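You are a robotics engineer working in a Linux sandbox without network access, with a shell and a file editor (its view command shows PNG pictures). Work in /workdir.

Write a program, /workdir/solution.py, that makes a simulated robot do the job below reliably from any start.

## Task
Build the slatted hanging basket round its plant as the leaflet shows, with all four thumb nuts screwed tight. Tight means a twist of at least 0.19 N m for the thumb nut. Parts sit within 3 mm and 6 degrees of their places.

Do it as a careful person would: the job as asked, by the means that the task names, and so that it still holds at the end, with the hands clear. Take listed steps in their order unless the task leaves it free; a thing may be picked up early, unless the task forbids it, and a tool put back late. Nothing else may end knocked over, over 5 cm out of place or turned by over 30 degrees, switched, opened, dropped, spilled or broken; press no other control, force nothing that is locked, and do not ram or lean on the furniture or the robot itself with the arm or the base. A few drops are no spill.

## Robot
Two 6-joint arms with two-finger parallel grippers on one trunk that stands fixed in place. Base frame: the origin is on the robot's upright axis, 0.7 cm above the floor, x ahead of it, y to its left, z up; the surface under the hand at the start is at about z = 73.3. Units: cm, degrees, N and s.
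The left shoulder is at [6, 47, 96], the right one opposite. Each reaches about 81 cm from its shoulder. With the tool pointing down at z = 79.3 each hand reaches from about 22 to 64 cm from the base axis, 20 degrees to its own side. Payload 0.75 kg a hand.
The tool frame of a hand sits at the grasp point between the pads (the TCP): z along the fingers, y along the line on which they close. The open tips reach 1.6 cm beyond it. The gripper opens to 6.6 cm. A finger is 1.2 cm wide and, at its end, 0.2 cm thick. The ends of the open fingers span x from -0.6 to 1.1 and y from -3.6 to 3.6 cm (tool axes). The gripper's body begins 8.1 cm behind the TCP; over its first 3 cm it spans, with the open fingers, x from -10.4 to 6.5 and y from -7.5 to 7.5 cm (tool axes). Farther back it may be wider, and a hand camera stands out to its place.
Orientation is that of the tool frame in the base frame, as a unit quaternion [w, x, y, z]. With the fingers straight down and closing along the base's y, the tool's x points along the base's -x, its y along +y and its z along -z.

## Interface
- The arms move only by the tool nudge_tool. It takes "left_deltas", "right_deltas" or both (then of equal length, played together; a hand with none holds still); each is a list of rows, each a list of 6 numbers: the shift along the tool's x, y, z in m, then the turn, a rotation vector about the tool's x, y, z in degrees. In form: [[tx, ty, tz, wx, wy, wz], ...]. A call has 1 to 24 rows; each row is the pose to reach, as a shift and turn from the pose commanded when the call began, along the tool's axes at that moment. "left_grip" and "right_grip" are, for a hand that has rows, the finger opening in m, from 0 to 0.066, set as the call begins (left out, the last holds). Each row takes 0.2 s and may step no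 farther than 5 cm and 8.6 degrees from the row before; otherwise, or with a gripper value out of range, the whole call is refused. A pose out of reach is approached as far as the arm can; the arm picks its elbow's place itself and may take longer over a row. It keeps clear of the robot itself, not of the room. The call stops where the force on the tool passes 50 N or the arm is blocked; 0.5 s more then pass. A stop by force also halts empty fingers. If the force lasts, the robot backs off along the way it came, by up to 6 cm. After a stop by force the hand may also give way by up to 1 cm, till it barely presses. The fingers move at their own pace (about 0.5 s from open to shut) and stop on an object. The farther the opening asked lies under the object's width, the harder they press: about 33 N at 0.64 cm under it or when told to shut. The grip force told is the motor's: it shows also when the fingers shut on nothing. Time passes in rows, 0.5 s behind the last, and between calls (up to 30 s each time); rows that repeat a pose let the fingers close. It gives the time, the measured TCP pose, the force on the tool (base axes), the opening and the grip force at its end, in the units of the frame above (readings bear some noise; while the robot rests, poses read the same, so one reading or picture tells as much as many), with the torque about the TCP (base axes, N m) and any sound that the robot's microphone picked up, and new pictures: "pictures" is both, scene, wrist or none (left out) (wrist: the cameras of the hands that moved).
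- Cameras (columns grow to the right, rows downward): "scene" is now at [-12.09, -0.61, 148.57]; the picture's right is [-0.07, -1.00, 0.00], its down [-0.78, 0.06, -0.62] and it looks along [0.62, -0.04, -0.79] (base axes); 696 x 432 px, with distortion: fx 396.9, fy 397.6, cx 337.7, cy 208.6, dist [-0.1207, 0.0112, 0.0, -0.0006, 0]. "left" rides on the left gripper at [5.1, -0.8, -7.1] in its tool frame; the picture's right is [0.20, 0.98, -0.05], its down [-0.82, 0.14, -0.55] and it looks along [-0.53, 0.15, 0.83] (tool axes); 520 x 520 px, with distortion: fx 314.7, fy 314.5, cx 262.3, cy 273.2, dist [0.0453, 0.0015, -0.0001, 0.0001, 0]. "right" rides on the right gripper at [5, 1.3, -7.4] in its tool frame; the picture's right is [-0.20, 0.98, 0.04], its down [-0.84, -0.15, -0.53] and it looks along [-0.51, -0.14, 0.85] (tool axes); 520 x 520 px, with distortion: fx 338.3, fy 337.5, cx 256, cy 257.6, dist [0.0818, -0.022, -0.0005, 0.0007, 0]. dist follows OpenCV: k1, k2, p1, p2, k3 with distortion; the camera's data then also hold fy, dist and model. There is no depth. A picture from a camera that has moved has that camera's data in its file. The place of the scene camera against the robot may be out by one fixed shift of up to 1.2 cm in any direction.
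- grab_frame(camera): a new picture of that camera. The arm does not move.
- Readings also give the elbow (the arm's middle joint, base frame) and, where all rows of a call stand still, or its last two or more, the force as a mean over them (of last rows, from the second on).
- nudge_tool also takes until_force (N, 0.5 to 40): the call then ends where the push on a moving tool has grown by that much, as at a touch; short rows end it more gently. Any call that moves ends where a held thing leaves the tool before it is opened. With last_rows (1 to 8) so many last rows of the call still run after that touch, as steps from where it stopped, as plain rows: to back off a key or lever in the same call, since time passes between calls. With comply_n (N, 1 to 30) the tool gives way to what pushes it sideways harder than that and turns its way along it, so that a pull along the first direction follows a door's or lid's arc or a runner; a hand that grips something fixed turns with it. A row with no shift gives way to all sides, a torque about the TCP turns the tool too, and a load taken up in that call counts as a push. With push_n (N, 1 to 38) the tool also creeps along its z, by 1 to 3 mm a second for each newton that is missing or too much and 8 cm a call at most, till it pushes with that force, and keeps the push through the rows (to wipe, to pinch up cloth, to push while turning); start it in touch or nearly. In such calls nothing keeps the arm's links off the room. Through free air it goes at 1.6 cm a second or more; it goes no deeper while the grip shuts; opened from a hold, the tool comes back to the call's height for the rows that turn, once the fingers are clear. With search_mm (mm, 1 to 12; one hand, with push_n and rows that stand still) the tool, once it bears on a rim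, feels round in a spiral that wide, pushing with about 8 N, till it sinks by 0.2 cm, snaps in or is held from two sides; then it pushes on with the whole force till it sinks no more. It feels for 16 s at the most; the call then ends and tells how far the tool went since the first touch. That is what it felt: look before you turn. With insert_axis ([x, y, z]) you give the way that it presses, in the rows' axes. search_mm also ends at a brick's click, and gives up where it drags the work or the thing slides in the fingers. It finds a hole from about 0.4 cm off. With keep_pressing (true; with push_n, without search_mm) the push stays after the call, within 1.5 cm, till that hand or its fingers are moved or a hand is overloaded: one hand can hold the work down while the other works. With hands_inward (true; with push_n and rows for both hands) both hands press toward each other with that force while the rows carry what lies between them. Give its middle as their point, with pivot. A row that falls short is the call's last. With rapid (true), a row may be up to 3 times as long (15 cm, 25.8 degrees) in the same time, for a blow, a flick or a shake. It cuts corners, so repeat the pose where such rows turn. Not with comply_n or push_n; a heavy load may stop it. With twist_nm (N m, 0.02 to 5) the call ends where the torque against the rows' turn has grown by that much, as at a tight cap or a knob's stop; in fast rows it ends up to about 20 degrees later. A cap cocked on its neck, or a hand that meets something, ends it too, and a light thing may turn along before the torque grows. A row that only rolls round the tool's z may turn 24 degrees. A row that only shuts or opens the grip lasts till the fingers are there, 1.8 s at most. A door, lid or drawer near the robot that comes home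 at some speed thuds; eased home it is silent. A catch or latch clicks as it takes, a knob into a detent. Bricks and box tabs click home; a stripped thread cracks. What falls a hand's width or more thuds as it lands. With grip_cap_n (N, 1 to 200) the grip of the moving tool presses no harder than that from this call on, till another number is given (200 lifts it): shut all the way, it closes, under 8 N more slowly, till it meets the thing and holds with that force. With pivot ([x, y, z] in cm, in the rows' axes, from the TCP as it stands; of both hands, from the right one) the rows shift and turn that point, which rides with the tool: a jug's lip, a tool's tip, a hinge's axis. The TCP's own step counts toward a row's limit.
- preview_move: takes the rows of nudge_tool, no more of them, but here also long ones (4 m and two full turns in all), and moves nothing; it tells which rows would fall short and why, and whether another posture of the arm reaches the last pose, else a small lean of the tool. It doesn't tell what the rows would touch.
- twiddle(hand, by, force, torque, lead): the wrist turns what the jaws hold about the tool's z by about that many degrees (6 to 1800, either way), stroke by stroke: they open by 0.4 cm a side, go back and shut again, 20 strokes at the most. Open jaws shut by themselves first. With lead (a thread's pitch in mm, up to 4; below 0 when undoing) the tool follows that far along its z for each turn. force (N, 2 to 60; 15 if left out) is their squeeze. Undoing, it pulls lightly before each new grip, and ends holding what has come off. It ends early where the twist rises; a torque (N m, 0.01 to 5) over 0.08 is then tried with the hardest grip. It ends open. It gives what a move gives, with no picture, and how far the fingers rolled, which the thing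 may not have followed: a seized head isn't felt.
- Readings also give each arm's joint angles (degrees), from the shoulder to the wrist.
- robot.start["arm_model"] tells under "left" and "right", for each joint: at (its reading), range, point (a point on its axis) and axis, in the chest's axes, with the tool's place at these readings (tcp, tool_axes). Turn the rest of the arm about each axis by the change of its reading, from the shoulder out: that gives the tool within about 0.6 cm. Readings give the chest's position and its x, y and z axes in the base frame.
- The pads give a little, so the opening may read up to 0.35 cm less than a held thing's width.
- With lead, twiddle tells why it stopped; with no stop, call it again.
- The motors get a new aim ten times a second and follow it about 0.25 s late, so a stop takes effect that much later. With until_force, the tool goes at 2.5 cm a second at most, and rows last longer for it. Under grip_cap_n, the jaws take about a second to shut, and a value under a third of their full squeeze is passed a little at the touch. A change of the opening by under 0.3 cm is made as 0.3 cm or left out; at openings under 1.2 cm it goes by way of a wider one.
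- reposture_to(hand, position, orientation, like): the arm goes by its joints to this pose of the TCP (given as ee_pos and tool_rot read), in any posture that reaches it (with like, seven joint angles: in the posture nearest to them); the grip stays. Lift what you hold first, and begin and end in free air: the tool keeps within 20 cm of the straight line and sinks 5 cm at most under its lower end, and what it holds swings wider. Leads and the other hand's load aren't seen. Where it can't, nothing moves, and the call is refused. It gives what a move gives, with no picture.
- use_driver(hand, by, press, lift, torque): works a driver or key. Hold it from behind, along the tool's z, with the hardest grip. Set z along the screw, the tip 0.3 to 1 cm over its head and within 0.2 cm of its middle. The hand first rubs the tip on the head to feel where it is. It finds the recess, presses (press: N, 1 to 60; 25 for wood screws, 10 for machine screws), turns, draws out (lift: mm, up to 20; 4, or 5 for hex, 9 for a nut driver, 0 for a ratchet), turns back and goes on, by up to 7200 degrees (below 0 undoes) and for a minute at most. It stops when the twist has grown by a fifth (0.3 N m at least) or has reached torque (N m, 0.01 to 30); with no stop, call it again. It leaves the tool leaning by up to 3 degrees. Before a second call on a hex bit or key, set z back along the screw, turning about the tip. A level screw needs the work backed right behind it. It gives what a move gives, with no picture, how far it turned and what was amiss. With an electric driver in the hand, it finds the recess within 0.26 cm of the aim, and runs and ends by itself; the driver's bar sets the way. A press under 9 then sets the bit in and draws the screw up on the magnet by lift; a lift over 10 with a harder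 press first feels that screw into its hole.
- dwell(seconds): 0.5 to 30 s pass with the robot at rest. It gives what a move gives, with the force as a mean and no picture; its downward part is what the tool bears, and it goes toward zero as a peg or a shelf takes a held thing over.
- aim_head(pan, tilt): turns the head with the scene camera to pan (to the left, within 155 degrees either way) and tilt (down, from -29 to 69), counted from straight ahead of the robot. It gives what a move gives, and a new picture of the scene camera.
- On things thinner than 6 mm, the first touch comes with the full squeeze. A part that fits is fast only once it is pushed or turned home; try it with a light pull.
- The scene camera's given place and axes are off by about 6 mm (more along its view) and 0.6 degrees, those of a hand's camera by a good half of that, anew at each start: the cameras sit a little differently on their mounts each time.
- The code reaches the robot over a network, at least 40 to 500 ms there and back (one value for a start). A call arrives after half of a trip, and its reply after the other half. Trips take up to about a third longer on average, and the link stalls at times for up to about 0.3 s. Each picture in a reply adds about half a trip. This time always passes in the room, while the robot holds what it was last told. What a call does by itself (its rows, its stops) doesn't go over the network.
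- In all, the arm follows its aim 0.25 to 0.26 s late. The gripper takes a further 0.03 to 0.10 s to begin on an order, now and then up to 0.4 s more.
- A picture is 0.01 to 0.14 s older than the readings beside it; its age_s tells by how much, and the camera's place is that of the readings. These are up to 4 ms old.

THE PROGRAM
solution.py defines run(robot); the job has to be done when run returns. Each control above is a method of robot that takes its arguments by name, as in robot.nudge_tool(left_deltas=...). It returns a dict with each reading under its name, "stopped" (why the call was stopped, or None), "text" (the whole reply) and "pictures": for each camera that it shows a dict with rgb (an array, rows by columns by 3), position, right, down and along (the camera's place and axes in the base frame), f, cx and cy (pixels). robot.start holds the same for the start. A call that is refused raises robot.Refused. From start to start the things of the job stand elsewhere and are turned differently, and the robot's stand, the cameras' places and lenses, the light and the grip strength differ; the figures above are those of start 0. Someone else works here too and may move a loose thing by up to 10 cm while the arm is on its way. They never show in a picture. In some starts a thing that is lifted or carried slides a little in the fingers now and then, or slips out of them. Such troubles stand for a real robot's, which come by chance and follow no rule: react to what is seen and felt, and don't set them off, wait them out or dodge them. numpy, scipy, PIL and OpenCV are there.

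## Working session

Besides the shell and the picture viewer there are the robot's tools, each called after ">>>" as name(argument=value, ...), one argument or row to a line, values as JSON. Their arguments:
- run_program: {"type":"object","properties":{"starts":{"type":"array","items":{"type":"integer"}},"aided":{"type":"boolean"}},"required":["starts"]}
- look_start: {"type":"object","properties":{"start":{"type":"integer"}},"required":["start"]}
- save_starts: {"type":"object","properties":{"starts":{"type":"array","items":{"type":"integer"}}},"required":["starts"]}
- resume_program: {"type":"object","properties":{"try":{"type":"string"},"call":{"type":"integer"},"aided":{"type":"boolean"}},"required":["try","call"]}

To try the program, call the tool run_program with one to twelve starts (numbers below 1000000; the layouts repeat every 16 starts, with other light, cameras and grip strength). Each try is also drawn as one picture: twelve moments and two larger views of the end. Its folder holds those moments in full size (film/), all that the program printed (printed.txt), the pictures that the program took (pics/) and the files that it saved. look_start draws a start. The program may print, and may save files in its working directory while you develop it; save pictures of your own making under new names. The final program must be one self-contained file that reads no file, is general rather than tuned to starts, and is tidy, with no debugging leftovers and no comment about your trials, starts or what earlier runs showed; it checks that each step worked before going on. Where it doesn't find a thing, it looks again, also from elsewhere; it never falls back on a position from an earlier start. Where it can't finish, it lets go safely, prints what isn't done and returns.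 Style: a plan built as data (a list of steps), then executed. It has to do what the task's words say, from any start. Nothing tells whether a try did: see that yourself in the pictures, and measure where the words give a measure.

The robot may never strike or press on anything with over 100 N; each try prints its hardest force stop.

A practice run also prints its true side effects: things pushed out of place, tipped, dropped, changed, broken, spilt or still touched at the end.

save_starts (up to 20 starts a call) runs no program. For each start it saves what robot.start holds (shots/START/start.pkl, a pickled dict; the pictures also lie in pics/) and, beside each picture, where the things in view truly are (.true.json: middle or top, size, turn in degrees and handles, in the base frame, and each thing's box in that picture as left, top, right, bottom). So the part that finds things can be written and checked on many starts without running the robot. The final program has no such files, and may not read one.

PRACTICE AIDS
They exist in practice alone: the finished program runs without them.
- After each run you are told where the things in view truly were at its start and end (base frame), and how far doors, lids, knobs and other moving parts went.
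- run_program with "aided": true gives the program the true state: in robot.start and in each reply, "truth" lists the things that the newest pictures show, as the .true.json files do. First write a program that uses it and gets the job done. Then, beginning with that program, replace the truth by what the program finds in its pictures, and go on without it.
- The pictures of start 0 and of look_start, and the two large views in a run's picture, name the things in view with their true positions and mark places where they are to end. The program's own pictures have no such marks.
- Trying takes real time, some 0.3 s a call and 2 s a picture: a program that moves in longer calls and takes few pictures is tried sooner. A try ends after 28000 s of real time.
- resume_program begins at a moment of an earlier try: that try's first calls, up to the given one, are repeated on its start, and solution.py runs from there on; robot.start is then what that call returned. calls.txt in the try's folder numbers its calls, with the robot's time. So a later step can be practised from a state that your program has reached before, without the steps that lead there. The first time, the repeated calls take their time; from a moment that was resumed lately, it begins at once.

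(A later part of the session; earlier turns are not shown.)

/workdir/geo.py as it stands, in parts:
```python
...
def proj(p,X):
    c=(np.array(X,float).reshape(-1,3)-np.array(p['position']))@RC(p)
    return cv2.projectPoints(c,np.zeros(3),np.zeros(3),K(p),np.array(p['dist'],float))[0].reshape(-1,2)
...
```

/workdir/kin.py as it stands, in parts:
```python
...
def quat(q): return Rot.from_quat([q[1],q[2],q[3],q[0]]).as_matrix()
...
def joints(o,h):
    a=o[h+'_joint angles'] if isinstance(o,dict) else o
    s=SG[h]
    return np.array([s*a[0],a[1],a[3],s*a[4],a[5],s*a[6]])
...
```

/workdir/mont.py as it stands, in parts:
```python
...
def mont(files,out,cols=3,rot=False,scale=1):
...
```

>>> run_program(
  starts=[5],
  aided=true,
)

```text
start 5: the program ran to its end; ended at 128 s after 107 calls; force stops 0; side effects: none; picture: runs/006_start5/film.png
truly, at the start (base frame, cm): slatted basket floor middle [40.8, -22.9, 80.3], turned -87.0 degrees; potted calibrachoa middle [28.2, -18.9, 81.7], turned -79.0 degrees; brown slat middle [36.3, -51.3, 74.1], turned -173.0 degrees; brown slat middle [56.5, -21.2, 74.1], turned -101.0 degrees; brown slat middle [35.0, 5.7, 74.1], turned 4.0 degrees; brown slat middle [32.4, -38.4, 74.1], turned 25.0 degrees; white slat middle [33.5, 1.2, 74.1], turned 175.0 degrees; white slat middle [29.3, -70.5, 74.1], turned -171.0 degrees; white slat middle [47.6, 22.6, 74.1], turned 174.0 degrees; white slat middle [38.3, -60.3, 74.1], turned 16.0 degrees; brown slat middle [36.1, 11.8, 74.1], turned -7.0 degrees; brown slat middle [34.2, -45.3, 74.1], turned -166.0 degrees; brown slat middle [43.6, 15.3, 74.1], turned 164.0 degrees; brown slat middle [33.9, -5.5, 74.1], turned 180.0 degrees; hanger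 strap middle [52.7, 2.7, 75.7], turned 93.0 degrees; hanger strap middle [55.3, -45.1, 75.7], turned -56.0 degrees
truly, at the end (base frame, cm): slatted basket floor middle [40.8, -22.9, 80.3], turned -87.0 degrees; potted calibrachoa middle [28.2, -18.9, 81.7], turned -79.0 degrees; brown slat middle [36.3, -51.3, 74.1], turned -173.0 degrees; brown slat middle [56.5, -21.2, 74.1], turned -101.0 degrees; brown slat middle [35.0, 5.7, 74.1], turned 4.0 degrees; brown slat middle [32.4, -38.4, 74.1], turned 25.0 degrees; white slat middle [33.5, 1.2, 74.1], turned 175.0 degrees; white slat middle [29.3, -70.5, 74.1], turned -171.0 degrees; white slat middle [47.6, 22.6, 74.1], turned 174.0 degrees; white slat middle [38.3, -60.3, 74.1], turned 16.0 degrees; brown slat middle [36.1, 11.8, 74.1], turned -7.0 degrees; brown slat middle [34.2, -45.3, 74.1], turned -166.0 degrees; brown slat middle [43.6, 15.3, 74.1], turned 164.0 degrees; brown slat middle [33.9, -5.5, 74.1], turned 180.0 degrees; hanger strap middle [52.7, 2.7, 75.7], turned 93.0 degrees; hanger strap middle [55.3, -45.1, 75.7], turned -56.0 degrees
9.9 10.2 87.9  3.8 86.3 10.1] dq [-0.43  1.38 -0.86 -0.2  -0.11 -0.23] e [ 0.6   0.09 -0.53]  [4.1, 3.3, 0.7]
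rep- r 107.0 q [32.  16.2 81.3 -3.5 78.8  2.1] dq [-0.33 -0.62  0.54  0.5   0.39 -0.23] e [-0.3  -0.28  0.21]  [-4.5, -2.3, -1.1]
rep+ r 108.3 q [40.2 10.  88.4  3.7 86.  10.3] dq [-0.13  1.18 -0.36 -0.3  -0.41 -0.03] e [ 0.42  0.09 -0.71]  [4.4, 3.6, 0.8]
rep- r 109.6 q [32.3 16.3 81.1 -3.6 78.7  2.4] dq [-0.03 -0.52  0.34  0.4   0.29  0.07] e [-0.32 -0.04  0.22]  [-4.8, -2.9, -1.5]
rep+ r 110.9 q [40.1 10.1 88.3  3.8 86.1 10.3] dq [-0.23  1.28 -0.46 -0.2  -0.31 -0.03] e [ 0.45  0.13 -0.63]  [4.6, 3.9, 0.5]
rep- r 112.2 q [32.5 16.1 81.1 -3.5 79.1  2.2] dq [ 0.17 -0.72  0.34  0.5   0.69 -0.13] e [-0.49  0.02  0.33]  [-5.1, -3.4, -2.0]
rep+ r 115.3 q [40.  10.1 88.1  3.9 86.3  9.9] dq [-0.33  1.28 -0.66 -0.1  -0.11 -0.43] e [ 0.48  0.06 -0.58]  [3.7, 2.8, 1.0]
rep- r 116.6 q [32.6 16.2 81.3 -3.8 79.   2.7] dq [ 0.27 -0.62  0.54  0.2   0.59  0.37] e [-0.53  0.04  0.21]  [-5.0, -3.3, -1.1]
rep+ r 119.7 q [40.3 10.5 87.7  3.7 86.5 10. ] dq [-0.03  1.68 -1.06 -0.3   0.09 -0.33] e [ 0.51  0.31 -0.59]  [5.2, 3.9, 0.6]
rep- r 121.0 q [32.4 16.7 80.3 -3.3 79.4  2.2] dq [ 0.07 -0.12 -0.46  0.7   0.99 -0.13] e [-0.27  0.18  0.32]  [-5.5, -2.4, -2.2]
rep+ r 124.1 q [40.2 10.2 87.8  3.9 86.4  9.9] dq [-0.13  1.38 -0.96 -0.1  -0.01 -0.43] e [ 0.47  0.23 -0.47]  [4.1, 3.7, 1.1]
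repo r 125.3 q [36.4 13.  85.7  0.4 82.6 35.8] dq [ 0.07  0.18  0.94  0.4   0.19 -0.53] e [-0.48 -0.16 -0.63]  [-3.7, -3.4, -2.5]
clock: 125.3
left_ee_pos: [30.14, 44.88, 101.79]
left_tool_rot: [-0.003, 0.0, 1.0, -0.006]
left_force: [3.4, -1.0, 0.3]
left_ft_torque: [0.02, -0.09, 0.02]
left_finger_gap: 6.61
left_gripper_force: 0.0
left_joint angles: [4.5, -21.2, 0.0, 119.6, 0.7, 82.0, 4.3]
left_elbow: [0.69, 47.41, 126.1]
right_ee_pos: [39.52, -22.16, 99.37]
right_tool_rot: [-0.01, -0.003, 1.0, -0.004]
right_force: [-3.7, -3.4, -2.5]
right_ft_torque: [-0.06, 0.12, -0.01]
right_finger_gap: 6.61
right_gripper_force: 0.0
right_joint angles: [36.4, 13.0, 0.0, 85.7, 0.4, 82.6, 35.8]
right_elbow: [16.11, -39.6, 123.91]
chest position: [0.01, -0.01, 96.0]
chest axes: [[1.0, 0.0, 0.0], [0.0, 1.0, 0.0], [0.0, 0.0, 1.0]]
head pan, tilt: [-18.9, 46.5]
up r 126.4 q [36.4 13.  76.8  0.3 91.4 36. ] dq [ 0.07  0.69  0.89  0.3  -0.38 -0.33] e [-0.12  0.07 -0.97]  [-2.8, -1.9, -3.0]
dn r 127.5 q [36.3 13.1 84.8  0.3 82.6 36. ] dq [-0.03  0.28  0.04  0.3   0.19 -0.33] e [-0.08  0.07 -0.18]  [0.8, 0.5, 1.9]
```

```bash
cd /workdir; python3 -c "import matplotlib; print(matplotlib.__version__)"; python3 -c "
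import pickle;from mont import *; from kin import *
np.set_printoptions(precision=2,suppress=True,linewidth=200)
LL=pickle.load(open('runs/006_start5/log.pkl','rb'))
L=[o for o in LL if o['pictures']]
mont([o['pictures']['right']['rgb'][:,:,::-1].copy() for o in L],'tmp/m.jpg',2,True,1.2)
S=[o for o in LL if o['tag'][:2]=='sw']
for o in S[:32]+S[60:]:
    q=joints(o,'right');print(o['tag'],q,(q-ik('right',*o['cmd'])).round(2),o['right_ee_pos'])
" | sed 's/  */ /g'
```

```text
sw0.20 [36.4 11.9 85.7 0.2 82.4 6.4] [-0.13 -0.72 0.74 0. -0.21 -0.13] [39.55, -22.15, 100.16]
sw0.40 [36.6 11.9 85.7 0.3 82.5 6.5] [-0.13 -0.52 0.54 -0.1 -0.31 -0.23] [39.46, -22.06, 100.18]
sw0.60 [36.8 11.9 85.7 0.4 82.8 6.6] [-0.13 -0.32 0.34 -0.2 -0.21 -0.33] [39.23, -21.97, 100.19]
sw0.80 [37.1 11.9 85.7 0.5 82.9 6.9] [-0.03 -0.12 0.14 -0.3 -0.31 -0.23] [39.1, -21.8, 100.18]
sw1.00 [37.1 11.9 85.8 0.9 82.9 7.4] [-0.23 0.08 0.04 -0.1 -0.51 0.07] [38.95, -21.67, 100.14]
sw1.20 [37.3 11.9 85.9 1. 83.5 7.6] [-0.23 0.28 -0.06 -0.2 -0.11 0.07] [38.61, -21.67, 100.09]
sw1.40 [37.7 11.9 86.1 1.1 83.5 8. ] [-0.03 0.48 -0.06 -0.3 -0.31 0.27] [38.38, -21.51, 100.0]
sw1.60 [37.8 11.9 86.1 1.5 84.1 8. ] [-0.13 0.68 -0.26 -0.1 0.09 0.07] [38.08, -21.47, 99.96]
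sw1.80 [38.1 11.9 86.2 1.6 84.1 8.2] [-0.03 0.88 -0.36 -0.2 -0.11 0.07] [37.89, -21.31, 99.94]
sw2.00 [38.3 11.9 86.6 1.8 84.1 8.4] [-0.03 1.08 -0.16 -0.2 -0.31 0.07] [37.64, -21.24, 99.74]
sw2.20 [38.4 11.9 86.6 2.1 84.4 8.4] [-0.13 1.28 -0.36 -0.1 -0.21 -0.13] [37.44, -21.18, 99.76]
sw2.40 [38.7 11.7 86.7 2.3 84.6 8.7] [-0.03 1.28 -0.46 -0.1 -0.21 -0.03] [37.16, -21.04, 99.84]
sw2.60 [38.9 11.5 86.9 2.4 84.8 8.8] [-0.03 1.28 -0.46 -0.2 -0.21 -0.13] [36.94, -21.0, 99.87]
sw2.80 [39.1 11.3 87.3 2.6 85.2 8.9] [-0.03 1.28 -0.26 -0.2 -0.01 -0.23] [36.55, -21.02, 99.88]
sw3.00 [39.3 11. 87.5 2.6 85.2 9.3] [-0.03 1.18 -0.26 -0.4 -0.21 -0.03] [36.33, -20.96, 99.95]
sw2.80 [39.3 11. 87.5 2.6 85.2 9.3] [ 0.17 0.98 -0.06 -0.2 -0.01 0.17] [36.32, -20.97, 99.95]
sw2.60 [39. 11. 87.5 2.7 85.2 8.9] [ 0.07 0.78 0.14 0.1 0.19 -0.03] [36.47, -21.14, 99.96]
sw2.40 [38.9 11. 87.5 2.6 85.1 8.9] [0.17 0.58 0.34 0.2 0.29 0.17] [36.53, -21.17, 99.96]
sw2.20 [38.7 11. 87.5 2.5 84.8 8.6] [0.17 0.38 0.54 0.3 0.19 0.07] [36.77, -21.31, 99.92]
sw2.00 [38.5 11. 87.5 2.4 84.7 8.4] [0.17 0.18 0.74 0.4 0.29 0.07] [36.94, -21.38, 100.0]
sw1.80 [38.2 11. 86.8 2. 84.6 8.1] [ 0.07 -0.02 0.24 0.2 0.39 -0.03] [37.35, -21.43, 100.29]
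sw1.60 [38. 11. 86.7 2. 84.4 8. ] [ 0.07 -0.22 0.34 0.4 0.39 0.07] [37.59, -21.47, 100.38]
sw1.40 [37.9 11. 86.5 1.4 84.3 7.9] [ 0.17 -0.42 0.34 0. 0.49 0.17] [37.83, -21.64, 100.46]
sw1.20 [37.5 11. 86.4 1.4 83.8 7.6] [-0.03 -0.62 0.44 0.2 0.19 0.07] [38.13, -21.72, 100.47]
sw1.00 [37.4 11. 86.3 1.3 83.7 7.4] [ 0.07 -0.82 0.54 0.3 0.29 0.07] [38.32, -21.78, 100.5]
sw0.80 [37.2 11.3 86.2 1.1 83.5 7.2] [ 0.07 -0.72 0.64 0.3 0.29 0.07] [38.56, -21.81, 100.37]
sw0.60 [37. 11.5 86. 1. 83.3 7. ] [ 0.07 -0.72 0.64 0.4 0.29 0.07] [38.77, -21.88, 100.28]
sw0.40 [36.8 11.8 85.7 0.7 83.2 6.9] [ 0.07 -0.62 0.54 0.3 0.39 0.17] [39.03, -21.97, 100.31]
sw0.20 [36.6 12.1 85.4 0.5 83.1 6.6] [ 0.07 -0.52 0.44 0.3 0.49 0.07] [39.34, -22.04, 100.21]
sw-0.00 [36.4 12.2 85.1 0.3 83. 6.5] [ 0.07 -0.62 0.34 0.3 0.59 0.17] [39.59, -22.12, 100.23]
sw0.20 [36.4 12.3 85.1 0.3 82.9 6.5] [-0.13 -0.32 0.14 0.1 0.29 -0.03] [39.59, -22.04, 100.26]
sw0.40 [36.6 12.3 85.1 0.4 82.9 6.6] [-0.13 -0.12 -0.06 0. 0.09 -0.13] [39.52, -21.93, 100.24]
sw2.00 [38.2 11.7 86.9 2. 84. 8.3] [-0.13 0.88 0.14 0. -0.41 -0.03] [37.54, -21.27, 99.72]
sw2.05 [38.4 11.7 86.9 2. 84.1 8.5] [ 0.02 0.93 0.09 -0.05 -0.36 0.12] [37.44, -21.21, 99.72]
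sw2.10 [38.4 11.7 86.9 2. 84.1 8.5] [-0.03 0.98 0.04 -0.1 -0.41 0.07] [37.44, -21.21, 99.72]
sw2.15 [38.4 11.7 86.9 2. 84.1 8.5] [-0.08 1.03 -0.01 -0.15 -0.46 0.02] [37.44, -21.21, 99.72]
sw2.20 [38.6 11.7 86.9 2.2 84.5 8.6] [ 0.07 1.08 -0.06 0. -0.11 0.07] [37.22, -21.14, 99.73]
sw2.25 [38.6 11.7 86.9 2.2 84.6 8.6] [ 0.02 1.13 -0.11 -0.05 -0.06 0.02] [37.19, -21.14, 99.73]
sw2.30 [38.6 11.7 86.9 2.2 84.6 8.6] [-0.03 1.18 -0.16 -0.1 -0.11 -0.03] [37.19, -21.14, 99.73]
sw2.35 [38.6 11.7 86.9 2.2 84.6 8.6] [-0.08 1.23 -0.21 -0.15 -0.16 -0.08] [37.17, -21.16, 99.77]
sw2.40 [38.7 11.5 87. 2.2 84.6 8.6] [-0.03 1.08 -0.16 -0.2 -0.21 -0.13] [37.08, -21.17, 99.82]
sw2.45 [38.7 11.4 87.1 2.2 84.6 8.7] [-0.08 1.03 -0.11 -0.25 -0.26 -0.08] [36.99, -21.13, 99.87]
sw2.50 [38.9 11.4 87.1 2.3 84.6 8.9] [ 0.07 1.08 -0.16 -0.2 -0.31 0.07] [36.9, -21.05, 99.84]
sw2.55 [38.9 11.4 87.1 2.3 84.6 8.9] [ 0.02 1.13 -0.21 -0.25 -0.36 0.02] [36.9, -21.05, 99.84]
sw2.60 [38.9 11.4 87.1 2.5 85.1 8.9] [-0.03 1.18 -0.26 -0.1 0.09 -0.03] [36.73, -21.09, 99.85]
sw2.65 [38.9 11.4 87.1 2.5 85.1 8.9] [-0.08 1.23 -0.31 -0.15 0.04 -0.08] [36.73, -21.09, 99.85]
sw2.70 [38.9 11.4 87.1 2.5 85.1 8.9] [-0.13 1.28 -0.36 -0.2 -0.01 -0.13] [36.72, -21.08, 99.86]
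sw2.75 [39.1 11.4 87.1 2.5 85.1 9. ] [ 0.02 1.33 -0.41 -0.25 -0.06 -0.08] [36.63, -20.98, 99.87]
sw2.80 [39.1 11.2 87.1 2.5 85.2 9.1] [-0.03 1.18 -0.46 -0.3 -0.01 -0.03] [36.6, -20.98, 99.99]
sw2.85 [39.2 11.2 87.2 2.5 85.2 9.2] [ 0.02 1.23 -0.41 -0.35 -0.06 0.02] [36.52, -20.98, 99.94]
sw2.90 [39.2 11. 87.4 3. 85.2 9.2] [-0.03 1.08 -0.26 0.1 -0.11 -0.03] [36.36, -20.9, 99.99]
sw2.95 [39.3 11. 87.4 3. 85.2 9.3] [ 0.02 1.13 -0.31 0.05 -0.16 0.02] [36.32, -20.87, 99.99]
sw3.00 [39.3 11. 87.4 3. 85.2 9.3] [-0.03 1.18 -0.36 0. -0.21 -0.03] [36.32, -20.87, 99.99]Traceback (most recent call last):
  File "<string>", line 1, in <module>
    import matplotlib; print(matplotlib.__version__)
    ^^^^^^^^^^^^^^^^^
ModuleNotFoundError: No module named 'matplotlib'
```

View /workdir/tmp/m.jpg

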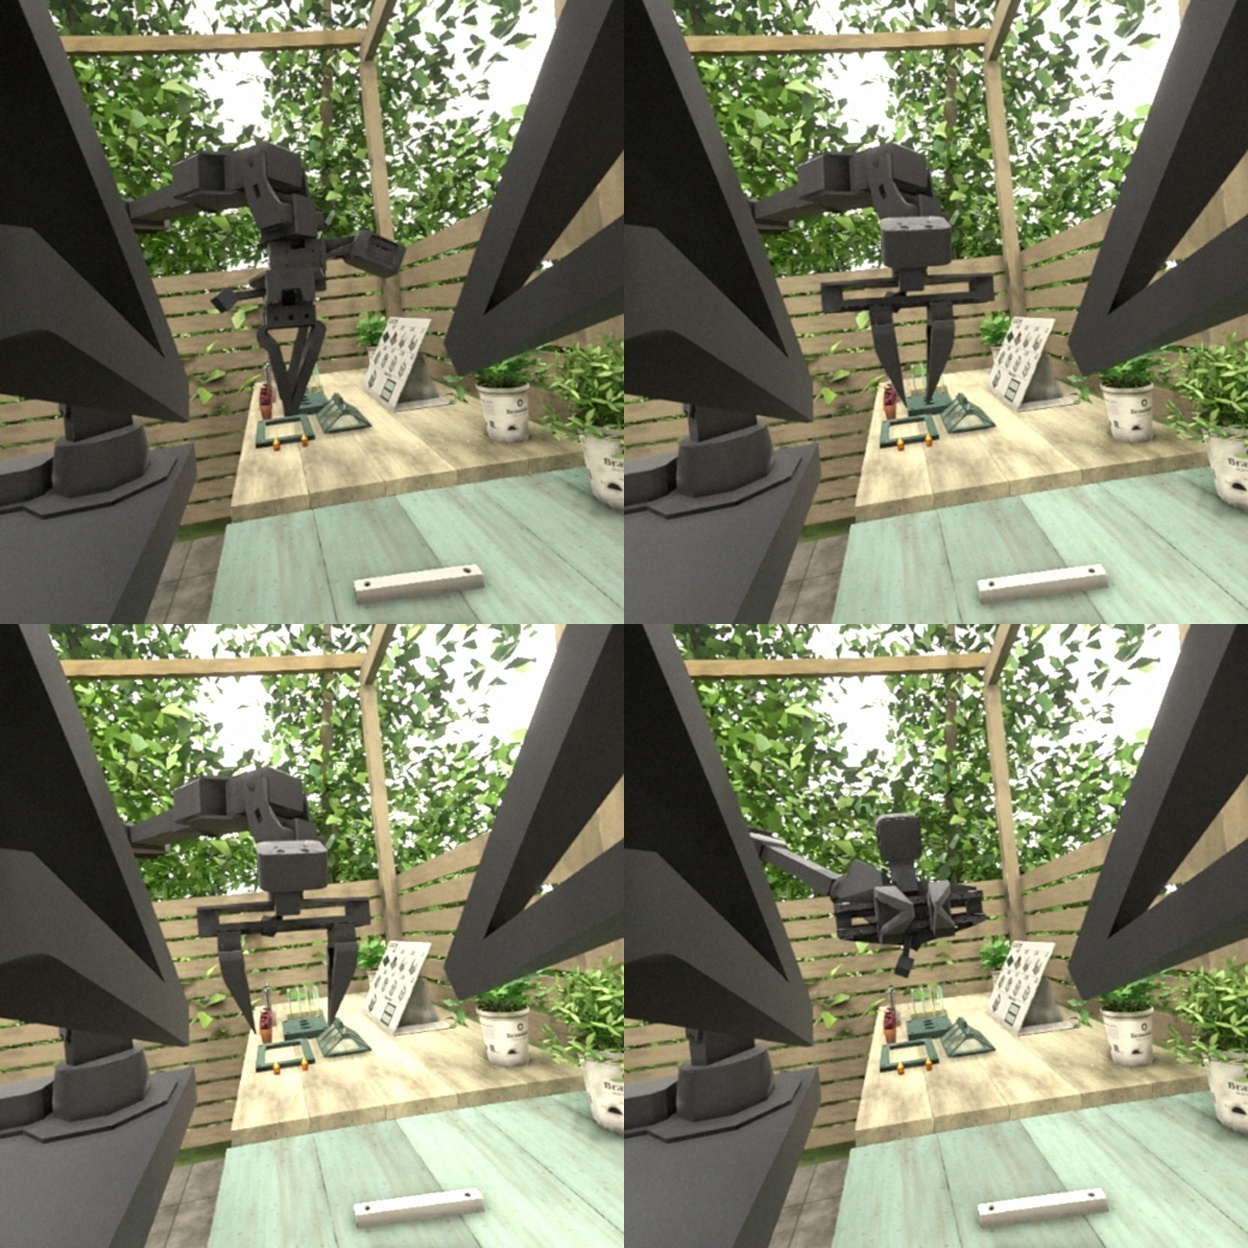

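```bash
cd /workdir; cat > tmp/g.py <<'EOF'
import sys; sys.path.insert(0,'/workdir')
import pickle;from mont import *; from kin import *; from geo import *
LL=pickle.load(open('runs/006_start5/log.pkl','rb'))
L=[o for o in LL if o['pictures']]
ims=[];S=20
for o,(a,b,c) in zip([L[0],L[1],L[3]],[([1,0,0],[0,0,1],[0,0,-9]),([0,1,0],[0,0,1],[0,0,-9]),([0,1,0],[1,0,0],[0,0,-8.1])]):
    R=quat(o['left_tool_rot']);p=np.array(o['left_ee_pos'])
    u,v=np.meshgrid((np.arange(520)-260)/S,(np.arange(560)-280)/S)
    X=p+(u[...,None]*a+v[...,None]*b+c)@R.T
    m=proj(o['pictures']['right'],X).reshape(560,520,2).astype(np.float32)
    im=cv2.remap((255*(o['pictures']['right']['rgb'][:,:,::-1]/255)**.65).astype(np.uint8),m,None,cv2.INTER_CUBIC)
    im[::S*2]=im[::S*2]//2+[0,0,127];im[:,20::S*2]=im[:,20::S*2]//2+[0,0,127]
    ims.append(im)
mont(ims,'tmp/m.jpg',3)
EOF
python3 tmp/g.py
```

```text
(no output)
```

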